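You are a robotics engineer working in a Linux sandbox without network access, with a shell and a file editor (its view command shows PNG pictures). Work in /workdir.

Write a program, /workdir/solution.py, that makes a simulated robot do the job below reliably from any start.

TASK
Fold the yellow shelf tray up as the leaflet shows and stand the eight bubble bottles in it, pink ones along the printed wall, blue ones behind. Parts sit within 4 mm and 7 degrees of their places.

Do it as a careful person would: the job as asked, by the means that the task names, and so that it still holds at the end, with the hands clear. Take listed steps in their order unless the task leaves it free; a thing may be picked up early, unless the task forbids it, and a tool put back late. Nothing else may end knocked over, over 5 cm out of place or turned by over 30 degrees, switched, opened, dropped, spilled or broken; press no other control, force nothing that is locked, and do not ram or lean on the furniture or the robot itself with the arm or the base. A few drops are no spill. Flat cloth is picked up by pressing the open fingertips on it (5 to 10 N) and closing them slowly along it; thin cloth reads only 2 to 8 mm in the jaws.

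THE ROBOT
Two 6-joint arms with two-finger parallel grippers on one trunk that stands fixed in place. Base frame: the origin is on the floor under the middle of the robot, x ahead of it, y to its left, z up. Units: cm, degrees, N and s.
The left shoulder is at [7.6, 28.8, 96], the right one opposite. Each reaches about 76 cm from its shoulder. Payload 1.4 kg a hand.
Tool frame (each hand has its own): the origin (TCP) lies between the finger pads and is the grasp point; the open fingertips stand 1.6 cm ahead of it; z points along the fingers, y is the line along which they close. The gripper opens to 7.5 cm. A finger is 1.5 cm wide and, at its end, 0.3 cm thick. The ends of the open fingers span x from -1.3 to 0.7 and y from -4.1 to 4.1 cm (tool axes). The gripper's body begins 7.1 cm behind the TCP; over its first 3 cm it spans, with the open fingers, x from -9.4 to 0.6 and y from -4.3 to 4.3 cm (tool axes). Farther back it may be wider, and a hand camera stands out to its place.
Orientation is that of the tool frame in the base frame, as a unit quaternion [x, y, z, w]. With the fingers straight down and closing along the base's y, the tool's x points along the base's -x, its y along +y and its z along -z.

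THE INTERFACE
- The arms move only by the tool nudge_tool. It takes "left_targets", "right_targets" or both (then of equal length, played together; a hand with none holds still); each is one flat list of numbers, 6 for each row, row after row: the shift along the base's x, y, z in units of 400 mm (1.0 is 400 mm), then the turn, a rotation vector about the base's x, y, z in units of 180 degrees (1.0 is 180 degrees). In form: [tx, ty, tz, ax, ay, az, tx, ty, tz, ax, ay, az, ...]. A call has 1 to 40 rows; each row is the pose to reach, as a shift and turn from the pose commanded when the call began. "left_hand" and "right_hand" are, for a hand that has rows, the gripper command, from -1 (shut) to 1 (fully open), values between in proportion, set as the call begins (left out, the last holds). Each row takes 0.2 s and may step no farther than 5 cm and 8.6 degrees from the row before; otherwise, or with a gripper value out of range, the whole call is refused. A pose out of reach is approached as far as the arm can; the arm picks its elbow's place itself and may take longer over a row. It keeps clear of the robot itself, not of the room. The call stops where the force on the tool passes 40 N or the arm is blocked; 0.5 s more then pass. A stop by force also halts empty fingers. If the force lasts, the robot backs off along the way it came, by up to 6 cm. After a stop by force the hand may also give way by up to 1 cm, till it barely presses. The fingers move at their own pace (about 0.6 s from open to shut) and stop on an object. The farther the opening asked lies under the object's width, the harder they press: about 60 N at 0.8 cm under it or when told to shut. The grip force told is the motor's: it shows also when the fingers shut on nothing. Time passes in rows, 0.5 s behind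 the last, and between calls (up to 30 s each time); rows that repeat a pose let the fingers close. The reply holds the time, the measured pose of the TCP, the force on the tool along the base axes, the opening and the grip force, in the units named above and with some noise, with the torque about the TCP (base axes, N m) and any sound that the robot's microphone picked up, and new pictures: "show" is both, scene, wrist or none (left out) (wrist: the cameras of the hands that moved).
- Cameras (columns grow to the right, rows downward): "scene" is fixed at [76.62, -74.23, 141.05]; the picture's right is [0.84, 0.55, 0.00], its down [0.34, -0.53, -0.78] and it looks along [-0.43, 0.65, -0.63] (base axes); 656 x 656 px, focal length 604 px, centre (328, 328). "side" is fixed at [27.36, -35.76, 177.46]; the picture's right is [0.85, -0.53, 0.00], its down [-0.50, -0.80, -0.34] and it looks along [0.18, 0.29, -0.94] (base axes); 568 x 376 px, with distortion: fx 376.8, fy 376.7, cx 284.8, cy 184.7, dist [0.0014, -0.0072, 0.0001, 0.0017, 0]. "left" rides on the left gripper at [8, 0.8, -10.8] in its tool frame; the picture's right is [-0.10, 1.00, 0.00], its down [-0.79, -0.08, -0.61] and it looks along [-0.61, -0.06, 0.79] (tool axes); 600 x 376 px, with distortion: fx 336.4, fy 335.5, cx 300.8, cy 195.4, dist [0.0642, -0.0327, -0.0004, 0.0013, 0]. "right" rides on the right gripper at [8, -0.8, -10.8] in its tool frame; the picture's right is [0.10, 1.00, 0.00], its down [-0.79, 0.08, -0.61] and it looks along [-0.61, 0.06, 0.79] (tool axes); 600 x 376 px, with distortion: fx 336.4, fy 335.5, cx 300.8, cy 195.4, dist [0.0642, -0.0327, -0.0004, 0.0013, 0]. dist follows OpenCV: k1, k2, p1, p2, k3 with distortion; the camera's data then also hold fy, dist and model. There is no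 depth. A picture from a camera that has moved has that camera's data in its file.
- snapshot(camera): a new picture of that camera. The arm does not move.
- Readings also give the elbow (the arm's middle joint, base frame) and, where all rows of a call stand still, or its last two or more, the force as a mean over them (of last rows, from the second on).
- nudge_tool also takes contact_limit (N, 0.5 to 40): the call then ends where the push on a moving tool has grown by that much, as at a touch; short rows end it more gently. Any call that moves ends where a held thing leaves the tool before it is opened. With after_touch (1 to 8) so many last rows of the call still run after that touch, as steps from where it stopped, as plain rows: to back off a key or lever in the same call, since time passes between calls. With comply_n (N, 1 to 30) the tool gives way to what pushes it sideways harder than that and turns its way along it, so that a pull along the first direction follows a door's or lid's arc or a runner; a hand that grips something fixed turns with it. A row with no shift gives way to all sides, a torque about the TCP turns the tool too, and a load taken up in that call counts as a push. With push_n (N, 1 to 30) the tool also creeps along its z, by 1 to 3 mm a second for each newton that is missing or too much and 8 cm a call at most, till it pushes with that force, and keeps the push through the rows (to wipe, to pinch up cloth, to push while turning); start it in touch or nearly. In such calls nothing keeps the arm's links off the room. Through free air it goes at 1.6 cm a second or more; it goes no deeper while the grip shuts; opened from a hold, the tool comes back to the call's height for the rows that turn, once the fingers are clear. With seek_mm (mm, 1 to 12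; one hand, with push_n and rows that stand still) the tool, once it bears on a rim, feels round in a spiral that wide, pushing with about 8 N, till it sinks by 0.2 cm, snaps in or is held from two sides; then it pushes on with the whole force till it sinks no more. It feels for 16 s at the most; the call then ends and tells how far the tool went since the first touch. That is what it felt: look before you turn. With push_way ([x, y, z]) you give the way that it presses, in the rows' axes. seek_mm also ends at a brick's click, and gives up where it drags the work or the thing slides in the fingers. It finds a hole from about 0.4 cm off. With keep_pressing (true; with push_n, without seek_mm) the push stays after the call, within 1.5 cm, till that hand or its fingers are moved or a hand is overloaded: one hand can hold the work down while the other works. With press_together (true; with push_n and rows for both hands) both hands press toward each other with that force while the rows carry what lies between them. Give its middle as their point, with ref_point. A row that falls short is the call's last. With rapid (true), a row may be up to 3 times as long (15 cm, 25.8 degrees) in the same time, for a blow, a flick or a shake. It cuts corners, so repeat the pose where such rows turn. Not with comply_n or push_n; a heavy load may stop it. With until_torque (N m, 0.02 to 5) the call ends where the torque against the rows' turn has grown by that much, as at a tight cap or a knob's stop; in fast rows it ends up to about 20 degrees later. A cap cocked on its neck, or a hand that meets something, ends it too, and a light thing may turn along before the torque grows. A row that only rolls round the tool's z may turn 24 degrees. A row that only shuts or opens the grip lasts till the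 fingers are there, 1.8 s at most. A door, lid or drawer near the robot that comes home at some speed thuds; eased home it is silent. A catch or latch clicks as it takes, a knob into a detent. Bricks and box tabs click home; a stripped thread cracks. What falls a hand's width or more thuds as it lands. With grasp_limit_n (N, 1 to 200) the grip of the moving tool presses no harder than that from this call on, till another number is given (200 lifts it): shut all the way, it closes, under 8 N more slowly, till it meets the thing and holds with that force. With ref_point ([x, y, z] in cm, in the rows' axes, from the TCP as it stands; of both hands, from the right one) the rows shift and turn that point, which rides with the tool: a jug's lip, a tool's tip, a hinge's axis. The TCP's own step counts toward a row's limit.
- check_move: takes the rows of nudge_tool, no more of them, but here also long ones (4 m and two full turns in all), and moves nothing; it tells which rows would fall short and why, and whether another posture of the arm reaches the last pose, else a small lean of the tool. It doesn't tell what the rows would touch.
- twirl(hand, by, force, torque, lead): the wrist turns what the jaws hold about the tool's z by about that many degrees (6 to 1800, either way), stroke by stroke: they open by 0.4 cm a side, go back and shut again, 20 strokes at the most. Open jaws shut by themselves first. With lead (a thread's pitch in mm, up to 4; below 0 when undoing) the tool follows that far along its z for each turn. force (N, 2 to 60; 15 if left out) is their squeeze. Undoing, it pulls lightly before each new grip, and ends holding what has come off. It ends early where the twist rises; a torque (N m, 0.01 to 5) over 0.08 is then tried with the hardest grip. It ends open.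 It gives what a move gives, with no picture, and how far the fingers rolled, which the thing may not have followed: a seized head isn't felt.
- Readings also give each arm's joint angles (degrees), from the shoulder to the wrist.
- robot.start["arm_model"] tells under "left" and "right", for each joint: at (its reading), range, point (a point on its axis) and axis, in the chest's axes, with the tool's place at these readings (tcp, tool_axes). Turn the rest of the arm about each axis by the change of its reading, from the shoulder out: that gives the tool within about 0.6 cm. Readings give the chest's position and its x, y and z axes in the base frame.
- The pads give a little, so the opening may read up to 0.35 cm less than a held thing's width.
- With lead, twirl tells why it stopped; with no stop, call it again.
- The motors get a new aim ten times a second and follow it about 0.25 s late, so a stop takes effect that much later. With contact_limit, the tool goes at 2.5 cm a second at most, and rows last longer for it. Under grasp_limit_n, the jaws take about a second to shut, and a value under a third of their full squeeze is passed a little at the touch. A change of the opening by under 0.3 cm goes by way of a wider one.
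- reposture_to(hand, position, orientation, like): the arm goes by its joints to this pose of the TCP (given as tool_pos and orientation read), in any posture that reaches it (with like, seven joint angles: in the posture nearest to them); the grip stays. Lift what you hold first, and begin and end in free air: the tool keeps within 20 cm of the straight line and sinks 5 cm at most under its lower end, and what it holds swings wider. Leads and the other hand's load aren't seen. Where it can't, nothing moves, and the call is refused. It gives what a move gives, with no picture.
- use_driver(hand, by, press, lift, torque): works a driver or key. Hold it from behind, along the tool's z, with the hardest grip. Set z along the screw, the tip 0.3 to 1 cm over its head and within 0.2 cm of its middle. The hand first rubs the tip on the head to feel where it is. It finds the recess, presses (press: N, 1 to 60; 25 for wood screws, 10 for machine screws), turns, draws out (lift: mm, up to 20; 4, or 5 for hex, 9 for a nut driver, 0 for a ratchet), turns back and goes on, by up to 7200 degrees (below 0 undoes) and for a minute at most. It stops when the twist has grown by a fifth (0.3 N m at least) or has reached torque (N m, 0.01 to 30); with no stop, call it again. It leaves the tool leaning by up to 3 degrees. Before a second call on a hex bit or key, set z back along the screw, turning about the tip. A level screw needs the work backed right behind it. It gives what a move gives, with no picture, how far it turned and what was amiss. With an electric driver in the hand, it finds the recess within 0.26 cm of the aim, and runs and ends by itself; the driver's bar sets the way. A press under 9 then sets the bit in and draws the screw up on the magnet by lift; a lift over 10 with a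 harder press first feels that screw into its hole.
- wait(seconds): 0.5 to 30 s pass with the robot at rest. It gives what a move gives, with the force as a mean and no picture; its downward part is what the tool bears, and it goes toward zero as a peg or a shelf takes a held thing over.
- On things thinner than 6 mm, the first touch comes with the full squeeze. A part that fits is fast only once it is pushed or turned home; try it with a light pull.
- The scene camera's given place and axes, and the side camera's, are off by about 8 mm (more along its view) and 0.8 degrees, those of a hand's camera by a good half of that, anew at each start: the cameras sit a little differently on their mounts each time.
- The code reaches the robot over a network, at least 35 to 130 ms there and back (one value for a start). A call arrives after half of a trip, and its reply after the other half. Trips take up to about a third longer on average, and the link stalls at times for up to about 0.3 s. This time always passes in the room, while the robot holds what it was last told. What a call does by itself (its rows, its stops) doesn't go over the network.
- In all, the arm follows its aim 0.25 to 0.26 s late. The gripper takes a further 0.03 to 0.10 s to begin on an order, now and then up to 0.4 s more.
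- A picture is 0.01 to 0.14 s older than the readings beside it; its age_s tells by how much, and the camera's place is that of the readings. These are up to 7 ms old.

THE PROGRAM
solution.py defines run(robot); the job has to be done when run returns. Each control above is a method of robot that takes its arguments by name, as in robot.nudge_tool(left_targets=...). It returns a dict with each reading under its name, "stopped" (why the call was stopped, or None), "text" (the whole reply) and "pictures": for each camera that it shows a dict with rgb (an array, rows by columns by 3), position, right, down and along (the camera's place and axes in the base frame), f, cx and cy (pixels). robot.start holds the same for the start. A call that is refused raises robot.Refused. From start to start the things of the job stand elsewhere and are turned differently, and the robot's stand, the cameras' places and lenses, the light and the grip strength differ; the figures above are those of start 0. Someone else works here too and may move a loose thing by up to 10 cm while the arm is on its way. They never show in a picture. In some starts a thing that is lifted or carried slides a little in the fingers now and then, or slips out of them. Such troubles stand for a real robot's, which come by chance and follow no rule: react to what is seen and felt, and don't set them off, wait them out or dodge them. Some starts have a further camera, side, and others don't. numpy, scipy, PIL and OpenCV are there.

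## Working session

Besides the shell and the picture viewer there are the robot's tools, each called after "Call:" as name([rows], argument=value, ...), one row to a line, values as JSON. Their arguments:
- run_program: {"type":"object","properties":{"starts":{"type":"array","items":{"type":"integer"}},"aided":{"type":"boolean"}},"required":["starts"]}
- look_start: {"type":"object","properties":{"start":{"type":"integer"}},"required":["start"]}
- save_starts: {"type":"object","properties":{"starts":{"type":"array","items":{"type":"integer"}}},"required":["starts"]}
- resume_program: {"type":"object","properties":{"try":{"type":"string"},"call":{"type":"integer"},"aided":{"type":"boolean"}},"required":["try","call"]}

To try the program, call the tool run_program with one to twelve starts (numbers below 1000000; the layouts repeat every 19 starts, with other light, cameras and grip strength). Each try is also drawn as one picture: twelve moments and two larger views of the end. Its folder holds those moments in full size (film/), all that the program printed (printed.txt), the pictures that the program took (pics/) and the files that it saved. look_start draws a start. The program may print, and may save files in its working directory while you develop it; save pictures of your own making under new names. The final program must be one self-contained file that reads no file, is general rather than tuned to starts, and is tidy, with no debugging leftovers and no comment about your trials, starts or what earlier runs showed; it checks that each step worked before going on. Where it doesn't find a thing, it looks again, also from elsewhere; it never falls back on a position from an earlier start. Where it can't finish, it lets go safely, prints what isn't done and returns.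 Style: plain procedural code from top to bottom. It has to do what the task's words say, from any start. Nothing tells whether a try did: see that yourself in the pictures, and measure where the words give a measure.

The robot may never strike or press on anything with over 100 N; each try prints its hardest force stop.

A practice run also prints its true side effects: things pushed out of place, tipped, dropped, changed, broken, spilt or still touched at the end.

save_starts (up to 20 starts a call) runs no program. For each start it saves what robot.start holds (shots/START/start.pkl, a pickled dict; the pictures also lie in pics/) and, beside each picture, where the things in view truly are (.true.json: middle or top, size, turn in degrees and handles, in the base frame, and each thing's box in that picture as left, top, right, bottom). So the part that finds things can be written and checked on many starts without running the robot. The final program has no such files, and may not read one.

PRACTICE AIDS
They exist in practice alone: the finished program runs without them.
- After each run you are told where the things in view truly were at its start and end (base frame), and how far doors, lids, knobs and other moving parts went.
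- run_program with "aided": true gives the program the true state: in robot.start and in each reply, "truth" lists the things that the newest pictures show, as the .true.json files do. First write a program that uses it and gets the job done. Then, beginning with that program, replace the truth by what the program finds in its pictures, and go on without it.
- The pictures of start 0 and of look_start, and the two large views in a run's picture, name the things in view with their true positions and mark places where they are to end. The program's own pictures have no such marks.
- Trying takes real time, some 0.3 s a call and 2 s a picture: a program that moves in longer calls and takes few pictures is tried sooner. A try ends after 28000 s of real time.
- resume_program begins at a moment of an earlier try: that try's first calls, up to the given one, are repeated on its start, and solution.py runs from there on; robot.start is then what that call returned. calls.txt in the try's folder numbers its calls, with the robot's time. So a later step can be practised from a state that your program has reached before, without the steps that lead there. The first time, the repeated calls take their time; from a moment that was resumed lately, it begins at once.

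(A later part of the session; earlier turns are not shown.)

```bash
cd /workdir && cat src/b_vision.py
```

```text
# ---------------------------------------------------------------- cameras

VIVID = 0.27


def camera_pose(picture):
    axes = np.column_stack([picture["right"], picture["down"], picture["along"]])
    return pose(picture["position"], Rotation.from_matrix(axes).as_matrix())


def project(picture, points):
    """Pixels of points given in the camera's frame."""
    depth = np.maximum(points[..., 2], 0.5)
    x, y = np.clip(points[..., 0] / depth, -9, 9), np.clip(points[..., 1] / depth, -9, 9)
    k1, k2, p1, p2, k3 = picture.get("dist", np.zeros(5))
    r = np.minimum(x * x + y * y, 1.4)
    gain = 1 + r * (k1 + r * (k2 + r * k3))
    u = picture["f"] * (x * gain + 2 * p1 * x * y + p2 * (r + 2 * x * x)) + picture["cx"]
    v = picture.get("fy", picture["f"]) * (y * gain + p1 * (r + 2 * y * y) + 2 * p2 * x * y)
    return np.stack([u, v + picture["cy"]], -1)


def sample(image, pixels, outside=np.nan):
    return ndimage.map_coordinates(image, [pixels[..., 1], pixels[..., 0]], order=1, cval=outside)


def make_view(picture):
    rgb = picture["rgb"].astype(np.float32)
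    red, green, blue = rgb[..., 0], rgb[..., 1], rgb[..., 2]
    view = dict(picture, light=rgb.max(2), pose=camera_pose(picture))
    around = cv2.morphologyEx(cv2.GaussianBlur(view["light"], (0, 0), 0.8), cv2.MORPH_CLOSE, np.ones((7, 7)))
    view["yellow"] = cv2.GaussianBlur(0.8 * np.minimum(red, 1.25 * green) - blue, (0, 0), 0.6) / (around + 10)
    view["card"] = (view["yellow"] > 0.27) & (green > 0.55 * red) & (green < 1.05 * red)
    for colour, strength in (("blue", blue - red), ("pink", np.minimum(red, 1.6 * blue) - green),
                             ("red", red - 0.5 * blue - np.maximum(green, blue))):
        view[colour] = cv2.GaussianBlur(strength / (view["light"] + 15), (0, 0), 0.7)
    view["bottle"] = (np.max([view[colour] for colour in ("blue", "pink", "red")], 0) > VIVID).astype(np.float32)
    return view


def hand_view(hand, reply):
    view = make_view(reply["pictures"][hand])
    view.update(hand=hand, read=reading(hand, reply), gap=reply[hand + "_finger_gap"],
                joints=np.array(reply[hand + "_joint angles"])[JOINTS], bias=S[hand]["bias"],
                other=(tool(OTHER[hand]), reply[OTHER[hand] + "_finger_gap"]))
    if "mount" in S[hand]:
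        view["covered"] = mask_hands(view)
    return view


def snap(hand):
    S["reply"] = S["robot"].nudge_tool(**{hand + "_targets": [0.0] * 6}, show="wrist")
    return hand_view(hand, S["reply"])


def hand_camera(view, offsets=None):
    hand = view["hand"]
    return corrected(hand, view["read"], view["joints"], offsets, view["bias"]) @ S[hand]["mount"]


FINGER = np.array([(0.7, 0, 1.7), (-0.8, 0, 1.7), (0.7, 0.4, 1.7), (0.7, 2.5, -5.1), (0.7, 0, -7.1), (0.7, 2.5, -7.1),
                   (-7, 0, -5.3), (-7, 2, -7.1)])
PALM = np.array([(x, y, z) for x in (-9.4, 0.7) for y in (-4.5, 4.5) for z in (-7.1, -12)])
STALK = np.array([(x, y, z) for x in (0, 10) for y in (-2.3, 2.3) for z in (-9, -14)])


def mask_hands(view):
    """The pixels that the robot's own hands cover."""
    mask, own = np.zeros(view["light"].shape, np.uint8), inverse(S[view["hand"]]["mount"])
    other, other_gap = view["other"]
    for frame, gap, parts in ((own, view["gap"], []), (inverse(hand_camera(view)) @ other, other_gap, [PALM, STALK])):
        for part in parts + [(FINGER + [0, gap / 2, 0]) * [1, side, 1] for side in (1, -1)]:
            points = apply(frame, part)
            if points[:, 2].max() > 3:
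                cv2.fillConvexPoly(mask, cv2.convexHull(project(view, points).astype(np.int32)), 1)
    mask[int(project(view, apply(own, [(0.8, -6, -6.6), (0.8, 6, -6.6)]))[:, 1].min()):] = 1
    return cv2.dilate(mask, np.ones((13, 13))).astype(np.float32)


def edge_normals(view, points, tangents, outward):
    """Pixels of edge points given in the camera's frame, with the edges' outward normals."""
    pixels = project(view, points)
    along = project(view, points + 0.02 * tangents) - pixels
    normals = unit(along[:, ::-1] * [1, -1] + 1e-9)
    side = ((project(view, points + 0.02 * outward) - pixels) * normals).sum(1)
    return pixels, normals * np.where(side < 0, -1, 1)[:, None]


def find_steps(image, pixels, normals, reach):
    """The steepest fall of the image along each normal: its offset, and its height."""
    offsets = np.arange(-reach - 2, reach + 2.01, 0.5)
    profile = sample(image, pixels[:, None] + offsets[:, None] * normals[:, None])
    fall = np.nan_to_num(profile[:, :-4] - profile[:, 4:])
    best = np.clip((fall * (1 - 0.3 * np.abs(offsets[2:-2]) / (reach + 1))).argmax(1), 1, fall.shape[1] - 2)
    before, peak, after = (fall[np.arange(len(best)), best + i] for i in (-1, 0, 1))
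    fine = np.clip(0.5 * (before - after) / np.minimum(before - 2 * peak + after, -1e-6), -1, 1)
    offset = offsets[best + 2] + 0.5 * fine
    return offset, np.where(np.abs(offset) <= reach, peak, 0)


FINGER_EDGES = (
    ((0.6, 0.33, 1.3), (0.61, 0.76, -1.12), np.linspace(0.1, 0.85, 8), (0, 1, 0)),
    ((0.61, 0.76, -1.12), (0.63, 2.4, -5.11), np.linspace(0.1, 0.7, 6), (0, 1, 0)),
    ((0.6, 0.0, 1.6), (0.6, 0.2, 1.6), np.linspace(0.4, 0.8, 4), (0.6, 0, 0.8)),
    ((-1.01, 0.0, 1.2), (-4.32, 0.18, -2.5), np.linspace(0.1, 0.9, 6), (0, -1, 0)),
)


def fit_mount(views):
    """The hand camera's pose in the tool's frame, from the outline of the open fingers."""
    nominal = inverse(views[0]["read"]) @ views[0]["pose"]
    points, tangents, outward = [], [], []
    for a, b, shares, normal in FINGER_EDGES:
        a, b = np.array(a), np.array(b)
        for mirror in ([1, 1, 1], [1, -1, 1]):
            points += list((a + shares[:, None] * (b - a) + [0, views[0]["gap"] / 2, 0]) * mirror)
            tangents += [(b - a) * mirror] * len(shares)
            outward += [np.array(normal) * mirror] * len(shares)
    points, tangents, outward = np.array(points), np.array(tangents), np.array(outward)
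    dark = -np.minimum(np.max([view["light"] for view in views], 0), 140)

    def mount(x):
        return pose(nominal[:3, 3] + x[:3], from_rotvec(x[3:]) @ nominal[:3, :3])

    x = np.zeros(6)
    for reach in (30, 18, 10, 5, 3):
        to_camera = inverse(mount(x))
        axes = to_camera[:3, :3].T
        pixels, normals = edge_normals(views[0], apply(to_camera, points), tangents @ axes, outward @ axes)
        offset, height = find_steps(dark, pixels, normals, reach)
        found = pixels + offset[:, None] * normals

        def misfit(x):
            error = ((project(views[0], apply(inverse(mount(x)), points)) - found) * normals).sum(1)
            return np.r_[error[height > 20], x[:3] / 2, x[3:] / (0.002 if reach > 5 else 0.015)]

        x = least_squares(misfit, x, loss="cauchy", f_scale=reach / 4).x
    return mount(x), (np.abs(offset[height > 20]) < 1).sum()


# ---------------------------------------------------------------- the tray's shape

CARD = 0.3
WALL_HINGE, WALL_EDGE = 5.44, 10.35
EAR_HINGE, EAR_EDGE = 10.2, 15.24
END_HINGE, TOP_HINGE, INNER_HINGE, INNER_EDGE = 10.52, 15.43, 16.11, 20.82


def make_panels():
    """Each panel's parent, hinge point, hinge axis and outline on the flat blank."""
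    panels = {"floor": (None, None, None, np.array([(1, 1), (-1, 1), (-1, -1), (1, -1)]) * (WALL_HINGE, END_HINGE))}
    for sx in (1, -1):
        outline = [(WALL_HINGE, -10.3), (WALL_EDGE, -10.3), (WALL_EDGE, 10.3), (WALL_HINGE, 10.3)]
        panels["wall", sx] = ("floor", (sx * WALL_HINGE, 0), (0, -sx, 0), np.array(outline) * (sx, 1))
        for sy in (1, -1):
            outline = [(5.65, EAR_HINGE), (10.15, EAR_HINGE), (9.98, 12.73), (8.55, EAR_EDGE), (6.0, EAR_EDGE), (5.65, 14.9)]
            panels["ear", sx, sy] = (("wall", sx), (0, sy * EAR_HINGE), (sy, 0, 0), np.array(outline) * (sx, sy))
    for sy in (1, -1):
        parent = "floor"
        for name, near, far, near_width, far_width in (
                ("outer", END_HINGE, TOP_HINGE, 5.45, 5.45), ("top", TOP_HINGE, INNER_HINGE, 5.2, 5.2),
                ("inner", INNER_HINGE, INNER_EDGE, 5.18, 4.89)):
            outline = [(-near_width, near), (near_width, near), (far_width, far), (-far_width, far)]
            panels[name, sy] = (parent, (0, sy * near), (sy, 0, 0), np.array(outline) * (1, sy))
            parent = (name, sy)
    return panels


def make_edge_points(panels):
    """Points along all panel edges and slot rims: panel, place, tangent, outward way, kind."""
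    outlines = [(name, panel[3], False) for name, panel in panels.items()]
    slot = np.array([(1.72, 9.65), (3.99, 9.65), (3.99, 10.1), (1.72, 10.1)])
    outlines += [("floor", slot * (sx, sy), True) for sx in (1, -1) for sy in (1, -1)]
    rows = []
    for name, outline, is_slot in outlines:
        for a, b in zip(outline, np.roll(outline, -1, 0)):
            tangent = unit(b - a)
            normal = np.array([tangent[1], -tangent[0]])
            normal *= np.sign(normal @ (a - outline.mean(0))) * (-1 if is_slot else 1)
            creased = (a[1] == b[1] and abs(a[1]) not in (EAR_EDGE, INNER_EDGE)) or abs(a[0]) == abs(b[0]) == WALL_HINGE
            kind = SLOT if is_slot else CREASE if creased else CUT
            count = int(np.linalg.norm(b - a) / 0.5 + 0.5)
            for share in (np.arange(count) + 1) / (count + 1):
                point = a + share * (b - a)
                on_tab = name[0] == "inner" and abs(point[1]) > INNER_EDGE - 0.01 and 1.6 < abs(point[0]) < 4.1
                if not on_tab:
                    rows.append([list(panels).index(name), *point, CARD / 2, *tangent, 0, *normal, 0, kind])
    rows = np.array(rows)
    return rows[:, 0].astype(int), rows[:, 1:4], rows[:, 4:7], rows[:, 7:10], rows[:, 10]


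CUT, CREASE, SLOT = range(3)
PANELS = make_panels()
FOLDS = list(PANELS)[1:]
EDGE_PANEL, EDGE_POINT, EDGE_TANGENT, EDGE_OUTWARD, EDGE_KIND = make_edge_points(PANELS)


def panel_frames(angles):
    """For each panel, the map from the flat blank to the tray folded by these angles."""
    frames = {"floor": np.eye(4)}
    for name in FOLDS:
        parent, point, axis, _ = PANELS[name]
        point, swing = np.array([*point, CARD / 2]), turn(axis, angles[name])
        frames[name] = frames[parent] @ pose(point - swing @ point, swing)
    return frames


def outlines(angles):
    frames = panel_frames(angles)
    return [apply(frames[name], np.c_[panel[3], np.full(len(panel[3]), CARD / 2)]) for name, panel in PANELS.items()]


def borne_by(names):
    """Which edge points move when one of these creases folds."""
    moving = set(names)
    for name in FOLDS:
        if PANELS[name][0] in moving:
            moving.add(name)
    return np.array([name in moving for name in PANELS])[EDGE_PANEL]


def tray_frame(place):
    return pose((place[0], place[1], TABLE_Z), rot_z(place[2]))


def panel_maps(to_camera, angles):
    return to_camera @ np.array(list(panel_frames(angles).values()))


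def carry(maps, vectors, shift=1):
    return np.einsum("nij,nj->ni", maps[:, :3, :3], vectors) + shift * maps[:, :3, 3]


def card_depth(maps, points):
    """Depth of the nearest panel on the camera's ray through each point."""
    nearest = np.full(len(points), np.inf)
    for frame, (_, _, _, outline) in zip(maps, PANELS.values()):
        eye, rays = inverse(frame)[:3, 3], points @ frame[:3, :3]
        share = (CARD / 2 - eye[2]) / (rays[:, 2] + 1e-9)
        hits = (eye[:2] + share[:, None] * rays[:, :2])[:, None] - outline
        sides = np.roll(outline, -1, 0) - outline
        turns = hits[..., 0] * sides[:, 1] - hits[..., 1] * sides[:, 0]
        inside = ((turns > 0).all(1) | (turns < 0).all(1)) & (share > 0)
        nearest = np.where(inside, np.minimum(nearest, share * points[:, 2]), nearest)
    return nearest


def match_edges(view, to_camera, angles, reach, chosen=slice(None)):
    """Pair the rims of the panels' faces with the picture's; also tells how many should show."""
    maps = panel_maps(to_camera, angles)
    panel, kind, flat = EDGE_PANEL[chosen], EDGE_KIND[chosen], EDGE_POINT[chosen]
    facing = -(unit(carry(maps[panel], flat)) * maps[panel, :3, 2]).sum(1)
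    flat = flat + np.sign(facing)[:, None] * UP * CARD / 2
    points, outward = carry(maps[panel], flat), carry(maps[panel], EDGE_OUTWARD[chosen], 0)
    pixels, normals = edge_normals(view, points, carry(maps[panel], EDGE_TANGENT[chosen], 0), outward)
    pixel = points[:, 2] / view["f"]
    beyond = card_depth(maps, points + np.c_[normals, np.zeros(len(normals))] * (0.2 + 3 * pixel[:, None]))
    cut_shows = -(unit(points) * outward).sum(1) * CARD > 1.5 * pixel
    expected = (np.isinf(beyond) | ((kind == CUT) & cut_shows) | ((kind == SLOT) & (reach <= 10)))
    expected &= (card_depth(maps, points) > points[:, 2] - 0.5) & (points[:, 2] > 3) & (np.abs(facing) > 0.1)
    expected &= (facing > 0) | (panel != list(PANELS).index(("wall", -1)))
    offset, height = find_steps(view["yellow"], pixels, normals, reach)
    found = pixels + offset[:, None] * normals
    expected &= (sample(view["covered"], pixels, 1) < 0.5) & (sample(view["bottle"], pixels - 2 * normals, 1) < 0.5)
    good = expected & (height > 0.08) & (sample(view["covered"], found, 1) < 0.5)
    good &= (sample(view["bottle"], found + 2 * normals, 1) < 0.5)
    good &= sample(view["yellow"], found - 2 * normals, 0) > 0.3
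    return (panel[good], flat[good], found[good], normals[good]), expected.sum()


def edge_misfit(view, to_camera, angles, matches):
    panel, flat, found, normals = matches
    return ((project(view, carry(panel_maps(to_camera, angles)[panel], flat)) - found) * normals).sum(1)


def top_view(view, z, xs, ys):
    """The card mask as seen on a level plane: 1 card, -1 something else, 0 unseen or dark."""
    grid = np.stack([*np.meshgrid(xs, ys), np.full((len(ys), len(xs)), z)], -1)
    points = apply(inverse(hand_camera(view)), grid)
    image = np.where(view["card"], 1.0, np.where(view["light"] > 70, -1.0, 0.0))
    return (sample(image, project(view, points), 0) * (points[..., 2] > 3)).astype(np.float32)


def search_tray(views):
    """Rough place of the tray as it is folded now, and the share of it that the views show."""
    cell, half = 0.5, 48
    xs, ys = np.arange(-10, 100, cell), np.arange(-65, 65, cell)
    shapes, best = outlines(S["angles"]), (-np.inf, None)
    level = TABLE_Z + np.concatenate(shapes)[:, 2].mean()
    votes = np.clip(sum(top_view(view, level, xs, ys) for view in views), -0.5, 1)
    for yaw in np.arange(-90, 90, 1.5):
        stencil = np.zeros((2 * half + 1,) * 2, np.float32)
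        for shape in shapes:
            cv2.fillPoly(stencil, [np.round(((shape @ rot_z(yaw).T)[:, :2] / cell + half) * 16).astype(np.int32)], 1, shift=4)
        rim = cv2.dilate(stencil, np.ones((7, 7))) - stencil
        scores = cv2.matchTemplate(votes, stencil - 0.7 * rim, cv2.TM_CCORR) / stencil.sum()
        _, score, _, (column, row) = cv2.minMaxLoc(scores)
        if score > best[0]:
            best = (score, np.array([xs[column + half], ys[row + half], yaw]))
    return best[1], best[0]


def shifted(camera, x, about):
    """The camera turned by x[3:] about a point and moved by x[:3]."""
    swing = from_rotvec(x[3:6])
    return pose(about - swing @ about + x[:3], swing) @ camera


def sight(view, camera):
    """Correct a camera's pose on the flat blank; gives it in the tray's frame, with a weight for its errors."""
    tray, flat, x = tray_frame(S["place"]), dict.fromkeys(FOLDS, 0.0), np.zeros(6)

    def misfit(x):
        to_camera = inverse(shifted(camera, x, tray[:3, 3])) @ tray
        return np.r_[edge_misfit(view, to_camera, flat, matches), x[:3] * reach / 8, x[3:] * reach * 4]

    for reach in (25, 15, 8, 4, 3):
        matches = match_edges(view, inverse(shifted(camera, x, tray[:3, 3])) @ tray, flat, reach)[0]
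        fit = least_squares(misfit, x, loss="cauchy", f_scale=reach / 4)
        x = fit.x
    lever = np.eye(6)
    lever[:3, 3:] = np.cross(np.eye(3), tray[:3, 3] - camera[:3, 3]).T
    spread = 3 * np.linalg.inv(fit.jac.T @ fit.jac) + lever @ np.diag(np.repeat([0.08, 0.003], 3) ** 2) @ lever.T
    return {"view": view, "camera": inverse(tray) @ shifted(camera, x, tray[:3, 3]),
            "weight": np.linalg.inv(np.linalg.cholesky(spread)), "agreeing": (np.abs(fit.fun[:-6]) < 1.5).sum()}


def calibrate(sightings):
    """Fit both arms' joint errors and the blank's place to sightings of it; gives the misfit that is left."""
    def misfit(x):
        offsets, tray = dict(zip(HANDS, x[3:].reshape(2, -1))), tray_frame(x)
        out = [(offsets[hand] - USUAL_OFFSETS) / OFFSET_SPREAD for hand in HANDS]
        for sighting in sightings:
            view = sighting["view"]
            error = hand_camera(view, offsets[view["hand"]]) @ inverse(tray @ sighting["camera"])
            out.append(sighting["weight"] @ np.r_[apply(error, tray[:3, 3]) - tray[:3, 3], rotvec(error[:3, :3])])
        return np.concatenate(out)

    fit = least_squares(misfit, np.r_[S["place"], S["left"]["offsets"], S["right"]["offsets"]], loss="soft_l1", f_scale=2)
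    S["place"] = fit.x[:3]
    S["left"]["offsets"], S["right"]["offsets"] = fit.x[3:].reshape(2, -1)
    return np.sqrt(np.mean(fit.fun[len(fit.x) - 3:] ** 2))


def fit_tray(views, cameras, reaches, chosen=slice(None)):
    """Refine the tray's place and folds; gives the cameras as corrected and the share of edges that agree."""
    prior = np.r_[S["place"], [S["angles"][name] for name in FOLDS], np.zeros(6 * len(views))]
    slack = [2.0 if S["angles"][name] else 0.0 for name in FOLDS]
    spread = np.r_[3, 3, 10, slack, [0.2, 0.2, 0.3, 0.02, 0.02, 0.01] * len(views)]

    def unpack(x):
        tray, nudges = tray_frame(x), x[3 + len(FOLDS):].reshape(-1, 6)
        moved = [shifted(camera, nudge, tray[:3, 3]) for camera, nudge in zip(cameras, nudges)]
        return moved, [inverse(camera) @ tray for camera in moved], dict(zip(FOLDS, x[3:]))

    def errors(x):
        _, frames, angles = unpack(x)
        return np.concatenate([edge_misfit(view, frame, angles, match)
                               for view, frame, (match, _) in zip(views, frames, matches)])

    def misfit(z):
        error = errors(prior + z * spread) / scale
        return np.r_[0.5 * np.sign(error) * np.sqrt(np.log1p(error ** 2)), z]

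    z = np.zeros(len(prior))
    for reach in reaches:
        _, frames, angles = unpack(prior + z * spread)
        matches = [match_edges(view, frame, angles, reach, chosen) for view, frame in zip(views, frames)]
        scale = max(0.7, reach / 4)
        z = least_squares(misfit, z, max_nfev=6).x
    x = prior + z * spread
    moved, _, S["angles"] = unpack(x)
    S["place"] = x[:3]
    return moved, (np.abs(errors(x)) < 1.5).sum() / max(40, sum(count for _, count in matches))


def best_guess(views, cameras, guesses):
    """Of some sets of crease angles, the one that the pictures bear out best."""
    chosen = borne_by(guesses[0])

    def score(guess):
        angles, total = {**S["angles"], **guess}, 0
        for view, camera in zip(views, cameras):
            frame = inverse(camera) @ tray_frame(S["place"])
            matches, count = match_edges(view, frame, angles, 7, chosen)
            total += np.exp(-edge_misfit(view, frame, angles, matches) ** 2 / 30).sum() - 0.4 * count
        return total

    return max(guesses, key=score)


def span(name, low, high):
    return [{name: angle + 0.01} for angle in np.arange(low, high, 2.5)]


def track(views, guesses=None):
    """Update the tray's place and folds; creases that may have moved far are picked from guesses."""
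    cameras = [hand_camera(view) for view in views]
    if guesses:
        moved, _ = fit_tray(views, cameras, (24, 14, 8, 4), ~borne_by(guesses[0]))
        S["angles"].update(best_guess(views, moved, guesses))
    return fit_tray(views, cameras, (14, 8, 4, 3) if guesses else (24, 14, 8, 4, 3))[1]


def look(*hands, guesses=None):
    return track([snap(hand) for hand in hands], guesses)
```

```bash
cd /workdir && cat src/b_w_table.py src/c_moves.py src/d0_survey.py
```

```text
# ---------------------------------------------------------------- the table and the bottles on it

CELL = 0.5
GRID = np.stack(np.meshgrid(np.arange(6, 80, CELL), np.arange(-72, 72, CELL), [TABLE_Z], indexing="ij"), -1)[:, :, 0]
BODY_RADIUS, CAP_RADIUS, BOTTLE_HEIGHT = 2.08, 1.45, 11.8
CAP_COLOUR = {"blue": "red", "pink": "yellow"}


def seen_at(view, image, points, outside=0.0):
    """An image's values where points of the base frame fall in it."""
    points = apply(inverse(hand_camera(view)), points)
    pixels = project(view, points)
    return np.where((points[..., 2] > 3) & (sample(view["covered"], pixels, 1) < 0.5), sample(image, pixels, outside), outside)


def outside_box(points, place, depth, width):
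    """How far points lie outside a rectangle that reaches so far from the middle of a tray at place."""
    return (np.abs(apply(inverse(tray_frame(place)), points)[..., :2]) - (depth, width)).max(-1)


def off_blank(points):
    return np.minimum(outside_box(points, S["place"], WALL_EDGE, EAR_EDGE),
                      outside_box(points, S["place"], WALL_HINGE, INNER_EDGE))


def map_table(views, bottles):
    """For each grid point, the distance to the table's edge or to a thing that is not part of the job."""
    votes, outside = np.zeros(GRID.shape[:2]), off_blank(GRID)
    for hand in HANDS:
        tints = []
        for view in (view for view in views if view["hand"] == hand):
            red, green, blue = np.moveaxis(np.log(cv2.GaussianBlur(view["rgb"].astype(np.float32), (0, 0), 1.5) + 2), -1, 0)
            hidden = cv2.dilate(view["bottle"], np.ones((7, 7))) > 0
            tints.append([seen_at(view, np.where(hidden, np.nan, tint), GRID, np.nan)
                          for tint in (red - blue, 2 * green - red - blue)])
        tints = np.moveaxis(tints, 1, -1)
        around = tints[:, (outside > 1.5) & (outside < 7)].reshape(-1, 2)
        stray = np.linalg.norm(tints - np.nanmedian(around, 0), axis=-1)
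        votes += (stray < 0.09).sum(0) - 0.7 * (stray >= 0.09).sum(0)
    free = (votes > 0) | (outside < 0.8)
    for bottle in bottles:
        free |= np.linalg.norm(GRID - bottle["at"], axis=-1) < BODY_RADIUS + 1.5
    free[:int(np.median(ndimage.binary_opening(free, iterations=6)[:, np.abs(GRID[0, :, 1]) < 45].argmax(0)))] = False
    labels, _ = ndimage.label(~free)
    free |= np.bincount(labels.ravel())[labels] < 20 / CELL ** 2
    labels, _ = ndimage.label(ndimage.binary_opening(free, iterations=3))
    return ndimage.distance_transform_edt(labels == labels.flat[outside.argmin()]) * CELL


def clearance(points):
    cells = (np.asarray(points)[..., :2] - GRID[0, 0, :2]) / CELL
    return sample(S["clearance"], cells[..., ::-1], 0)


def bottle_votes(view, colour, points):
    """How well a bottle standing at each point agrees with a picture, from -1 to 1."""
    shares = []
    for name, heights in ((colour, (0.8, 2.5, 4.5, 6.5)), (CAP_COLOUR[colour], (10.5, 11.6))):
        image = np.where(cv2.dilate(view[name], np.ones((3, 3))) > VIVID, 1.0, view["bottle"] - 1)
        shares.append(np.mean([seen_at(view, image, points + height * UP) for height in heights], 0))
    return 0.2 * np.sum(shares, 0) + 0.6 * np.min(shares, 0)


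def bottle_outline(frame):
    """Points of the outline of a bottle posed in a camera's frame: places, tangents, outward ways, on the cap."""
    eye, rows = inverse(frame)[:3, 3], []
    facing = np.degrees(np.arctan2(eye[1], eye[0]))
    for radius, heights in ((BODY_RADIUS, np.linspace(1, 6, 8)), (CAP_RADIUS, (10.1, 10.7, 11.3))):
        grazing = np.degrees(np.arccos(min(1.0, radius / np.hypot(*eye[:2]))))
        for way in (rot_z(facing + side * grazing)[:, 0] for side in (1, -1)):
            rows += [[*(radius * way + height * UP), *UP, *way] for height in heights]
    for radius, height, side in ((2.0, 0.3, -1), (CAP_RADIUS, 9.62, -1), (CAP_RADIUS - 0.03, BOTTLE_HEIGHT - 0.03, 1)):
        for way in (-side * rot_z(facing + angle)[:, 0] for angle in np.linspace(-55, 55, 7)):
            rows.append([*(radius * way + height * UP), *np.cross(UP, way), *(way + side * UP)])
    rows = np.array(rows)
    return rows[:, :3], rows[:, 3:6], rows[:, 6:], rows[:, 2] > 9


def match_bottle(view, frame, colour, reach):
    """Pair the outline of a bottle posed in the camera's frame with the picture's."""
    points, tangents, outward, on_cap = bottle_outline(frame)
    pixels, normals = edge_normals(view, apply(frame, points), tangents @ frame[:3, :3].T, outward @ frame[:3, :3].T)
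    found, good = pixels.copy(), np.zeros(len(points), bool)
    for part, name in ((~on_cap, colour), (on_cap, CAP_COLOUR[colour])):
        image = np.minimum(cv2.morphologyEx(view[name], cv2.MORPH_CLOSE, np.ones((5, 5))), 0.45)
        offset, height = find_steps(np.maximum(image, 0), pixels[part], normals[part], reach)
        found[part] += offset[:, None] * normals[part]
        good[part] = (height > 0.1) & (sample(image, found[part] - 2.5 * normals[part], 0) > VIVID)
    good &= sample(view["covered"], found, 1) < 0.5
    return points[good], found[good], normals[good]


def fit_bottle(views, cameras, colour, frame, spread):
    """Refine a bottle's pose, each shift and turn within its spread; also gives how many edge points agree."""
    def posed(z):
        return shifted(frame, z * spread, apply(frame, (0, 0, BOTTLE_HEIGHT - 1)))

    def errors(z):
        return np.concatenate([((project(view, apply(inverse(camera) @ posed(z), points)) - found) * normals).sum(1)
                               for view, camera, (points, found, normals) in zip(views, cameras, matches)])

    z = np.zeros(6)
    for reach in (16, 10, 6, 4):
        matches = [match_bottle(view, inverse(camera) @ posed(z), colour, reach) for view, camera in zip(views, cameras)]
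        z = least_squares(lambda z: np.r_[errors(z), z], z, loss="cauchy", f_scale=reach / 3, max_nfev=8).x
    return posed(z), (np.abs(errors(z)) < 2.5).sum()


def find_bottles(views, colour, count=4, allowed=True):
    """The upright bottles of a colour that the pictures show, the surest first."""
    votes = ndimage.gaussian_filter(sum(bottle_votes(view, colour, GRID) for view in views), 1.5) * allowed
    bottles = []
    while len(bottles) < count and votes.max() > 0.3:
        point = GRID.reshape(-1, 3)[votes.argmax()]
        showing = [view for view in views if bottle_votes(view, colour, point[None])[0] > 0]
        cameras = [hand_camera(view) for view in showing]
        frame, agreeing = fit_bottle(showing, cameras, colour, pose(point), np.array([2, 2, 0.1, 0, 0, 0]))
        if agreeing >= 14:
            bottles.append({"colour": colour, "at": np.array([*frame[:2, 3], TABLE_Z]), 'dbg': (votes.max(), agreeing, len(showing))})
        votes[np.linalg.norm(GRID - point, axis=-1) < 4] = 0
    return bottles


# ---------------------------------------------------------------- moves in the tray's frame

def tray():
    return tray_frame(S["place"])


def lean(heading, tilt, side=0.0, roll=0.0):
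    """Fingers down, then tipped sideways and toward a heading."""
    return rot_z(heading) @ rot_y(-tilt) @ rot_x(side) @ DOWN @ rot_z(roll)


def at(place, axes, point=TIP):
    """The tool's pose that brings one of its points to a place of the tray's frame."""
    return tray() @ pose(np.array(place, float) - axes @ point, axes)


def where(hand, point=TIP):
    return apply(inverse(tray()) @ tool(hand), point)


def jaw_gap(hand):
    return S["reply"][hand + "_finger_gap"]


def jaw_force(hand):
    return S["reply"][hand + "_grasp_force"]


def wait(seconds):
    S["reply"] = S["robot"].wait(seconds=seconds)


def push(hand, place, axes, point=TIP, force=(0, 0, 0), hold=1, step=0.4, **options):
    """Move a point of the tool to a place, leaning on it with a force."""
    goal = at(place, axes, point)
    bias = bias_for(hand, goal, tray()[:3, :3] @ np.array(force, float), point)
    go(hand, goal, bias=bias, hold=hold, step=step, **options)


def press(hand, axes, point, force, **options):
    """Lean with a force on whatever a point of the tool touches."""
    push(hand, where(hand, point), axes, point, force, **options)


def rise(hand, height, **options):
    go(hand, pose(height * UP) @ aim(hand), **options)


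def settle(hand, goal, within=0.08):
    """Aim past a pose by as much as the soft arm stops short of it."""
    for _ in range(3):
        error = goal[:3, 3] - tool(hand)[:3, 3]
        if np.linalg.norm(error) < within:
            break
        go(hand, pose(aim(hand)[:3, 3] + np.clip(error, -0.8, 0.8), goal[:3, :3]), hold=1)


def rest_pose(hand):
    return pose((27, 36 * SIDE[hand], 97), lean(0, 15))


def travel(hand, goal, level=9.0, **options):
    """Go to a pose by way of a level above the table."""
    start = aim(hand)
    if max(abs(start[1, 3]), abs(goal[1, 3])) > 27:
        level = max(level, 16.0)
    stops = [pose(max(0.0, TABLE_Z + level - end[2, 3]) * UP) @ end for end in (start, goal)]
    if S[hand].get("adrift"):
        go(hand, stops[0])
        resync(hand)
    go(hand, *stops, goal, step=4.0, swing=8.0, **options)


def stand_by(hand):
    travel(hand, at((-3, 13 * SIDE[hand], 14), lean(0, 2, -12 * SIDE[hand])), hold=1)


def let_go():
    """Open the jaws and bring both hands to rest."""
    S.pop("holder", None)
    for hand in HANDS:
        S[hand]["holds"] = False
    play({hand: [aim(hand)] for hand in HANDS}, {hand: jaw_gap(hand) + 2.5 for hand in HANDS}, hold=3)
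    for hand in sorted(HANDS, key=lambda hand: -tool(hand)[2, 3]):
        travel(hand, rest_pose(hand))


def persist(step, *arguments):
    """Do a step; where it goes wrong, let go and begin it anew from what is seen then."""
    for tries_left in (4, 3, 2, 1, 0):
        try:
            return step(*arguments)
        except Trouble as trouble:
            print("\nRETRY", step.__name__, arguments, trouble)
            if not tries_left:
                raise
            let_go()


# ---------------------------------------------------------------- survey

def azimuth(hand, point):
    dx, dy = np.asarray(point)[:2] - S[hand]["points"][0, :2]
    return np.degrees(np.arctan2(dy, dx))


def overview(hand):
    """Pictures of the hand's half of the table."""
    views = []
    for x, y, heading in ((24, 34, 0), (35, 44, -55), (31, 10, -10), (36, 18, 70)):
        go(hand, pose((x, y * SIDE[hand], 98), lean(heading * SIDE[hand], 0)), step=4.5, swing=8, hold=1, gap=7.5)
        views.append(snap(hand))
    go(hand, rest_pose(hand), step=4.5, swing=8)
    return views


def sight_blank(hand):
    """Close views of the flat blank, each with the camera's pose in the tray's frame."""
    side, sightings, correction = SIDE[hand], [], None
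    heading = azimuth(hand, S["place"]) - S["place"][2]
    for ahead, height, tilt, roll in ((-2, 17, 8, 0), (1, 10, 15, -45 * side), (-1, 9, 22, 30 * side), (2, 15, 15, -15 * side)):
        for back in range(20):
            goal = at(rot_z(heading) @ [ahead - back, 0, height + min(0.5 * back, 4)], lean(heading, tilt, roll=roll))
            if room(hand, goal) > 4 and solve(hand, goal)[0][2] > 42:
                break
        go(hand, goal, step=4.5, swing=8, hold=1)
        view = snap(hand)
        camera = hand_camera(view)
        if correction is None:
            correction = tray() @ inverse(tray_frame(search_tray([view])[0]))
        sightings.append(sight(view, correction @ camera))
    go(hand, rest_pose(hand), step=4.5, swing=8)
    return sightings


def survey():
    """Find the blank, the bottles and the free part of the table, and learn the arms' errors on the way."""
    play({hand: through(hand, [rest_pose(hand)], 4.5, 8) for hand in HANDS}, dict.fromkeys(HANDS, 7.5))
    views = {hand: overview(hand) for hand in HANDS}
    for hand in HANDS:
        S[hand]["mount"], count = fit_mount(views[hand])
    views = [dict(view, covered=mask_hands(view)) for hand in HANDS for view in views[hand]]
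    S["place"], score = search_tray(views)
    if score < 0.4:
        raise Trouble("the blank is not in sight")
    close = sight_blank("left") + sight_blank("right")
    calibrate([sighting for sighting in close if sighting["agreeing"] > 70])
    sightings = [sighting for sighting in close + [sight(view, hand_camera(view)) for view in views] if sighting["agreeing"] > 70]
    misfit = calibrate(sightings)
    print('rms', misfit, len(sightings), S["place"], S['left']['offsets'], S['right']['offsets'])
    if misfit > 2 or len(sightings) < 8:
        raise Trouble("the pictures of the blank do not agree")
    views += [sighting["view"] for sighting in close]
    S["bottles"] = find_bottles(views, "blue") + find_bottles(views, "pink")
    S["clearance"] = map_table(views, S["bottles"])
    return views


def find_tray():
    """Look for the tray all over the table."""
    let_go()
    S["place"], score = search_tray(overview("left") + overview("right"))
    if score < 0.4:
        raise Trouble("the tray is not in sight")


def inspect(hand, guesses=None):
    """Look at the tray from above the hand's own end, and search for it if it is not there."""
    for _ in range(3):
        stand_by(hand)
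        if "holder" in S:
            feel_tray()
        angles = dict(S["angles"])
        if look(hand, guesses=guesses) > 0.35:
            if "holder" in S:
                note_grasp()
            return
        S["angles"], held = angles, "holder" in S
        find_tray()
        if held:
            break
    raise Trouble("the tray does not look as it should")
```

```bash
cd /workdir && cat src/d_fold.py src/e_ends.py
```

```text
# ---------------------------------------------------------------- long walls

WALL_HEIGHT = WALL_EDGE - WALL_HINGE


def on_wall(sx, y, angle, height=WALL_HEIGHT):
    angle = np.radians(angle)
    return np.array([sx * (WALL_HINGE + height * np.cos(angle)), y, CARD / 2 + height * np.sin(angle)])


def astride(hand, sx, roll):
    """Jaws across a long wall, leaning to the hand's own side and rolled outward."""
    return rot_y(roll * sx) @ lean(-90 * SIDE[hand], 35)


def fingertip(hand, sx, gap):
    """The tip of the finger on the side sx of a hand astride a long wall."""
    return TIP + [0, sx * SIDE[hand] * gap / 2, 0]


def touch_wall_edge(hand, sx, y, roll):
    axes, outer = astride(hand, sx, roll), fingertip(hand, sx, 7.2)
    travel(hand, at((sx * 11, y, 0.8), axes, outer), level=2.5, gap=7.2, hold=1, grasp_limit_n=200)
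    push(hand, (sx * 11, y, -0.1), axes, outer, (0, 0, -3))
    for force in (5, 7):
        push(hand, where(hand, outer) - [sx * 0.7, 0, 0], axes, outer, (-sx * force, 0, -2))
        note('touch', hand, tip=outer)
        if sx * where(hand, outer)[0] < WALL_EDGE + 0.25:
            break


def prise_wall(hand, sx, y):
    """One finger pins the floor while the other lifts the wall's edge, to give the crease a first set."""
    touch_wall_edge(hand, sx, y, 5)
    inner, force = fingertip(hand, -sx, 7.2), (-sx * 10, 0, -19)
    push(hand, [*where(hand, inner)[:2], 0.2], astride(hand, sx, 2), inner, (-sx * 7, 0, -13), swing=1)
    asked, reached = jaw_gap(hand), 0
    for roll in (1, 0, -3, -6, -8, -10, -12, -15, -18, -21):
        if jaw_force(hand) < 11.5 + roll / 8 and jaw_gap(hand) > 5.4:
            asked -= 0.32
        inner = fingertip(hand, -sx, jaw_gap(hand))
        press(hand, astride(hand, sx, roll), inner, force, swing=1.2, gap=asked, hold=1 if roll > -6 else 6)
        note(roll, hand)
        if roll < -1 and jaw_force(hand) < 2:
            break
        reached = -roll
    else:
        wait(5)
        press(hand, astride(hand, sx, -12), inner, (-sx * 5, 0, -15), swing=2)
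    press(hand, astride(hand, sx, -5), inner, (0, 0, -5), swing=3, gap=7.5)
    rise(hand, 1, hold=1)
    note('rest', hand, True)
    return reached


def sweep_wall(hand, sx, y):
    """Carry the edge of a wall that stands clear of the table up its arc."""
    touch_wall_edge(hand, sx, y, 10)
    outer, angle = fingertip(hand, sx, 7.2), 20
    for _ in range(16):
        place = [on_wall(sx, y, min(angle + 20, 85))[0], y, min(on_wall(sx, y, angle + 14)[2] - 1.7, 2.3)]
        axes = astride(hand, sx, min(10, (90 - angle) / 4))
        push(hand, place, axes, outer, (-sx * min(8, 11 - angle / 12), 0, 1.5 - angle / 25), step=0.3, hold=3)
        reach = sx * where(hand, outer)[0] - WALL_HINGE - 1.5 * sx * axes[0, 2] - 0.1
        angle = max(angle + 3, np.degrees(np.arccos(np.clip(reach / WALL_HEIGHT, -1, 1))))
        note(round(angle), hand)
        if angle > 72:
            break
    wait(3)
    push(hand, on_wall(sx, y, 90, 2.2) - [sx * 1.6, 0, 0], astride(hand, sx, 0), force=(-sx * 2, 0, -1))
    note('back', hand)


def pinch_wall(hand, sx, y, angle):
    push(hand, on_wall(sx, y, angle, 2.0), astride(hand, sx, 90 - angle), force=(0, 0, -2), step=0.3,
         gap=0, grasp_limit_n=70, hold=6)
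    note('pinch', hand, tip=TIP)
    if not 0.08 < jaw_gap(hand) < 0.8:
        raise Trouble("the wall is not in the jaws")
    S["angles"]["wall", sx] = wall_in_hand(hand, sx)
    S["holder"], S[hand]["holds"] = (hand, sx), True
    note_grasp()


def wall_in_hand(hand, sx):
    """Take the tray's place from the wall in the jaws; gives the wall's angle."""
    held = inverse(tray()) @ tool(hand)
    normal, point = held[:3, 1] * np.sign(held[0, 1]), apply(held, TIP)
    yaw = np.degrees(np.arctan2(normal[1], normal[0]))
    foot = point + rot_z(yaw) @ [(point[2] - CARD / 2) * normal[2] / np.hypot(*normal[:2]), 0, 0]
    middle = foot - rot_z(yaw) @ [sx * WALL_HINGE, foot[1], 0]
    S["place"] = np.array([*apply(tray(), middle)[:2], S["place"][2] + yaw])
    return 90 + sx * np.degrees(np.arcsin(normal[2]))


def about_hinge(sx, degrees):
    """The motion that folds a long wall further by some degrees."""
    point, swing = np.array([sx * WALL_HINGE, 0, CARD / 2]), rot_y(-sx * degrees)
    return tray() @ pose(point - swing @ point, swing) @ inverse(tray())


def bear(hand, goal, force, **options):
    """Go to a pose while leaning with a force given in the tray's axes."""
    go(hand, goal, bias=bias_for(hand, goal, tray()[:3, :3] @ np.array(force, float)), **options)


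def holder_axes(hand, sx):
    """How the other hand leans while it holds the floor for a hand that raises a wall."""
    choices = [lean(0, tilt + 8 * sx, 25 * SIDE[hand]) for tilt in (7, 12, 17, 22, 27)]
    return max(choices, key=lambda axes: min(15, *(room(OTHER[hand], at((0, 0, z), axes)) for z in (0, 9))))


def hold_floor(hand, axes, force):
    travel(hand, at((0, 0, 1.4), axes), gap=0, grasp_limit_n=200)
    push(hand, (0, 0, CARD), axes, force=(0, 0, -9))
    press(hand, axes, TIP, force)


def lift_wall(hand, sx):
    """Bring a wall that still lies low upright and into the jaws, while the other hand holds the floor."""
    name, y, place = ("wall", sx), 5.5 * SIDE[hand], S["place"]
    hold_floor(OTHER[hand], holder_axes(hand, sx), (4 * sx, 0, -15))
    for _ in range(8):
        travel(hand, at((sx * 8, y, 6), astride(hand, sx, 5)), level=18 if where(hand)[2] > 15 else 6, gap=7.2, hold=1)
        if look(hand, guesses=span(name, 0, 45)) < 0.35 or np.linalg.norm((S["place"] - place)[:2]) > 2.5:
            raise Trouble("the tray has moved")
        if S["angles"][name] > 15:
            break
        prise_wall(hand, sx, y)
    sweep_wall(hand, sx, y)
    pinch_wall(hand, sx, y, 90)
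    travel(OTHER[hand], at((0, -12 * SIDE[hand], 14), lean(0, 15, 25 * SIDE[hand])))


def raise_wall(hand, sx):
    """Raise a long wall, bring the tray to where the arm has room, and bend the wall on until it stays upright."""
    name = ("wall", sx)
    inspect(hand, span(name, 0, 110))
    if S["angles"][name] < 45:
        lift_wall(hand, sx)
    else:
        take_wall(hand, sx, 5.5)
    move_tray(S["bending place"])
    for angle in (105, 120, 132, 140, 147):
        set_tray(angle, 7, step=0.4)
        note(angle, hand)
    wait(8)
    drop_wall()
    inspect(hand, span(name, 0, 110))
    if S["angles"][name] < 78:
        raise Trouble("a long wall did not stay up")


def free_margin(place, points):
    """How far the table stays free round some points of a tray at a place, up to what is needed."""
    return min(3.0, clearance(apply(tray_frame(place), np.c_[points, np.zeros(len(points))])).min())


def roomiest(y, yaw, points):
    """The place for the tray, within the arms' best reach, that leaves these points the most free table."""
    places = [np.array([x, y, yaw], float) for x in range(36, 45)]
    return max(places, key=lambda place: free_margin(place, points) - 0.1 * abs(place[0] - 41))


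def plan_walls():
    """Choose the hand that raises the walls, the wall to begin with, and where to do the rest."""
    plans = []
    for hand in HANDS:
        for sx in (-1, 1):
            side, y = SIDE[hand], 5.5 * SIDE[hand]
            poses = [at((sx * 8, y, 8), astride(hand, sx, 5)),
                     at((sx * 11, y, 0), astride(hand, sx, 10), fingertip(hand, sx, 7.2)),
                     at((sx * 4.5, y, 0.2), astride(hand, sx, -21), fingertip(hand, -sx, 6))]
            holding = at((0, 0, 0), holder_axes(hand, sx))
            spare = min(room(OTHER[hand], holding), *(room(hand, goal) for goal in poses))
            flat = [(-sx * x, sy * y) for x, y in ((11.5, 5.5), (10.2, 12.7), (8.5, 15.2), (5, 21), (-5, 21), (-5.5, 15)) for sy in (1, -1)]
            place = roomiest(-4 * side, 17 * side, flat)
            margins = [free_margin(stop, flat) for stop in np.linspace(S["place"], place, 5)]
            score = min(spare, 18) / 3 + 2 * free_margin(S["place"], [(sx * 11.5, y)]) + margins[-1] + 2 * np.mean(margins)
            score -= 20 * (not allowed(hand, *poses)) + abs(place[2] - S["place"][2]) / 40
            print(hand, sx, round(spare), place, np.round(margins,1), round(score,1))
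            plans.append((score, hand, sx, place))
    _, hand, sx, S["bending place"] = max(plans, key=lambda plan: plan[0])
    S["work"] = roomiest(0, 0, [(sx * x, sy * y) for x, y in ((9, 14), (7, 24)) for sx in (1, -1) for sy in (1, -1)])
    return hand, sx


# ---------------------------------------------------------------- holding the tray by a long wall

def take_wall(hand, sx, out=4.0):
    y, angle = out * SIDE[hand], S["angles"]["wall", sx]
    axes = astride(hand, sx, 90 - angle)
    travel(hand, at(on_wall(sx, y, angle, 6.5), axes), gap=4.5, grasp_limit_n=200)
    push(hand, on_wall(sx, y, angle, 2.0), axes, step=1.0)
    pinch_wall(hand, sx, y, angle)


def note_grasp():
    """Remember how the holding hand sits on its wall, as if that stood upright."""
    hand, sx = S["holder"]
    S["grasp"] = inverse(tray()) @ about_hinge(sx, 90 - S["angles"]["wall", sx]) @ tool(hand)


def holding_pose():
    sx = S["holder"][1]
    return about_hinge(sx, S["angles"]["wall", sx] - 90) @ tray() @ S["grasp"]


def set_tray(angle, force=8, step=1.2):
    """Press the tray on the table at its place, with the wall in the hand at an angle."""
    hand, sx = S["holder"]
    S["angles"]["wall", sx] = angle
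    bear(hand, holding_pose(), (0, 0, -force), step=step, swing=3, hold=1)


def move_tray(place):
    set_tray(88, 3)
    S["place"] = np.array(place, float)
    set_tray(88, 3)


def feel_tray():
    """Let the tray's place follow the hand that holds it."""
    now, meant = tool(S["holder"][0]), holding_pose()
    yaw = np.degrees(rotvec(now[:3, :3] @ meant[:3, :3].T)[2])
    middle = apply(now, TIP) + rot_z(yaw) @ (tray()[:3, 3] - apply(meant, TIP))
    S["place"] = np.array([*middle[:2], S["place"][2] + yaw])


def drop_wall():
    set_tray(87, 2, step=0.6)
    feel_tray()
    hand, _ = S.pop("holder")
    S[hand]["holds"] = False
    go(hand, aim(hand), gap=3.5, hold=2)
    rise(hand, 7)


# ---------------------------------------------------------------- ears

def on_ear(sx, sy, angle):
    """Where the fingertip stands to hold an ear at an angle, and the way it pushes."""
    frame = panel_frames({**S["angles"], ("ear", sx, sy): angle})["ear", sx, sy]
    way = unit(frame[:3, 2] * [1, 1, 0])
    touch = apply(frame, (sx * (WALL_HINGE + 4.0), sy * (EAR_HINGE + 3.2), 0))
    middle = touch - way * (1.4 * abs(way[0]) + 0.8 * abs(way[1]))
    return np.array([middle[0], middle[1] - sy * 0.4, touch[2] - 2.4]), way


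def bend_ear(hand, sx, goal):
    sy, axes, point = SIDE[hand], lean(0, 15 + 5 * sx, -15 * SIDE[hand]), np.array([0.05, 0, 1.6])
    angles = np.arange(-30, 181, 5)
    places = np.array([on_ear(sx, sy, angle)[0] for angle in angles])
    travel(hand, at(places[0], axes, point), level=9, gap=0, grasp_limit_n=200)
    go(hand, *[at(place, axes, point) for place in places[2:26:2]], step=1.0)
    target = 100
    for _ in range(9):
        feel_tray()
        angle = angles[np.linalg.norm(places[:, :2] - where(hand, point)[:2], axis=1).argmin()]
        note(angle, hand)
        if angle >= goal:
            break
        target = min(target + 18, goal + 50, angle + 50)
        place, way = on_ear(sx, sy, min(target, goal + 5))
        push(hand, place, axes, point, way * (2 + max(0, target - goal) / 12), step=0.5)
    wait(7)
    note('held', hand)
    go(hand, *[at(on_ear(sx, sy, angle)[0], axes, point) for angle in (120, 100, 70)], step=0.8, hold=1)
    rise(hand, 6)
    note('rest', hand, True)


def fold_ear(hand, sx):
    """Push an ear in at the hand's own end, while the other hand holds its wall."""
    name = ("ear", sx, SIDE[hand])
    inspect(hand, span(name, -15, 150))
    take_wall(OTHER[hand], sx)
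    move_tray(S["work"])
    set_tray(86)
    inspect(hand)
    for goal in (142 - 3 * sx, 150, 155):
        if S["angles"][name] < 80:
            bend_ear(hand, sx, goal)
            inspect(hand, span(name, -15, 150))
    drop_wall()
    if S["angles"][name] < 75:
        raise Trouble("an ear did not stay in")


# ---------------------------------------------------------------- end walls

def tipped(sy, degrees, lift):
    """The holding hand's pose with the tray tipped about its end sy."""
    held, swing = inverse(tray()) @ holding_pose(), rot_x(-sy * degrees)
    point = apply(held, TIP)
    height = lift + (swing @ (point - [0, sy * END_HINGE, 0]))[2]
    return at((point[0], point[1] - sy * degrees / 25, height), swing @ held[:3, :3])


def end_angles(sy, outer, top, inner):
    return {("outer", sy): outer, ("top", sy): top, ("inner", sy): inner}


def end_guesses(sy):
    """An end flap lying low, rolled over and sprung back, or latched."""
    low = [end_angles(sy, outer, 3, 3) for outer in np.arange(1, 60, 3)]
    sprung = [end_angles(sy, outer, 43, inner) for outer in range(40, 75, 4) for inner in (50, 57, 64)]
    return [end_angles(sy, 89.6, 83, 96), *low, *sprung]


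def crease_end(hand):
    """Tip the tray so that the table bends the end flap up far enough for the fingers."""
    sy, holder = SIDE[hand], OTHER[hand]
    inspect(hand, end_guesses(sy))
    take_wall(holder, -1)
    move_tray(S["work"] - [0, 3 * sy, -10 * sy])
    travel(hand, rest_pose(hand))
    go(holder, tipped(sy, 0, 1.0))
    go(holder, *[tipped(sy, angle, 0.7) for angle in (20, 35, 45, 58)], step=1.2, swing=4, hold=1)
    scene(holder); note('tipped', holder, True)
    wait(7)
    go(holder, *[tipped(sy, angle, 1.0) for angle in (45, 30, 15, 0)], step=1.5, swing=5, hold=1)
    move_tray(S["work"])
    drop_wall()
    inspect(hand, end_guesses(sy))
    if S["angles"]["outer", sy] < 12:
        raise Trouble("an end flap still lies flat")


# Outer wall, top and inner wall angles; jaw gap, outward lean of the hand, force.
RAISE_FLAP = ((40, 6, 6, 0, 15, 2), (55, 12, 12, 0, 15, 2), (72, 20, 20, 1.5, 20, 3), (84, 30, 30, 3, 20, 3),
              (86, 38, 38, 4.5, 20, 4), (86, 46, 46, 4.5, 20, 5), (88, 54, 54, 4.3, 20, 6))
RETAKE_FLAP = ((52, 42, 50, 4.5, 20, 1), (68, 44, 55, 4.5, 20, 3), (86, 50, 58, 4.5, 20, 4))
ROLL_FLAP = ((88, 62, 62, 3.8, 15, 6), (90, 70, 70, 3.0, 8, 4), (90, 78, 78, 2.0, 0, 3))


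def roll_end(hand):
    """Lead the end flap over the ears with one finger while the other comes down outside the wall."""
    sy, axes = SIDE[hand], lean(0, 10, -15 * SIDE[hand])
    if S["angles"]["top", sy] < 25:
        stages = RAISE_FLAP + ROLL_FLAP
        travel(hand, at((-2, sy * 22, 1.2), axes), gap=0, grasp_limit_n=200)
        for y, z in ((19.8, 1.5), (18.7, 3.3)):
            push(hand, (-2, sy * y, z), axes, force=(0, -sy * 2, 1))
    else:
        stages = RETAKE_FLAP + ROLL_FLAP
        travel(hand, at((-2, sy * 13.5, 7.5), axes), gap=4.5, grasp_limit_n=200)
    for outer, top, inner, gap, side, force in stages:
        feel_tray()
        flap = panel_frames({**S["angles"], **end_angles(sy, outer, top, inner)})["inner", sy]
        push(hand, apply(flap, (-2, sy * (INNER_HINGE + 3), -0.15)), lean(0, 10, -side * sy),
             inner_tip(hand, gap), force * flap[:3, 2], step=0.5, gap=gap, hold=2)


def inner_tip(hand, gap):
    return TIP - [0, SIDE[hand] * gap / 2, 0]


def press_tabs(hand):
    """Hold the inner wall upright with one finger and press on the rim with the other until the tabs click."""
    sy, clicks = SIDE[hand], S["clicks"]
    push(hand, (-2, sy * 10.0, 3.2), lean(0, 10), gap=1.5, hold=3)
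    push(hand, (-2, sy * 10.2, 3.3), lean(0, 10), gap=0.75, hold=8)
    for gap, side, heading in ((1.3, 4, 0), (2.0, 8, 0), (2.8, 11, 0), (3.6, 14, 0), (4.4, 16, 8), (5.2, 18, 20),
                               (5.2, 27, 45), (5.2, 33, 60), (5.2, 33, 77)):
        feel_tray()
        axes = lean(-sy * heading, 10 - heading / 8, sy * side)
        push(hand, (-2, sy * 9.75, 3.3), axes, inner_tip(hand, gap), (0, sy * 7, 0), gap=gap, swing=4)
    lower, upper = inner_tip(hand, gap), inner_tip(hand, -gap) - [0.8, 0, 0]
    for attempt in range(3):
        if attempt:
            push(hand, (*where(hand, lower)[:2], 3.7), axes, lower, (0, sy * 10, 4), step=0.15, hold=3)
        for force, hold in ((8, 3), (20, 3), (29, 18)):
            push(hand, (*where(hand, upper)[:2], 5.4), axes, upper, (0, sy * 6, -force), hold=hold)
        full(hand,attempt)
        if S["clicks"] > clicks:
            break
    push(hand, where(hand, upper) + [0, -sy * 0.6, 1], axes, upper)
    rise(hand, 6)
    return S["clicks"] > clicks


def close_end(hand):
    sy = SIDE[hand]
    inspect(hand, end_guesses(sy))
    take_wall(OTHER[hand], -1, 6.5)
    move_tray(S["work"] - [0, 2 * sy, 0])
    set_tray(89, force=10)
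    inspect(hand)
    for _ in range(3):
        if S["angles"]["outer", sy] < 82:
            roll_end(hand)
            press_tabs(hand)
            inspect(hand, end_guesses(sy))
    drop_wall()
    if S["angles"]["outer", sy] < 82:
        raise Trouble("an end wall did not stay shut")
```

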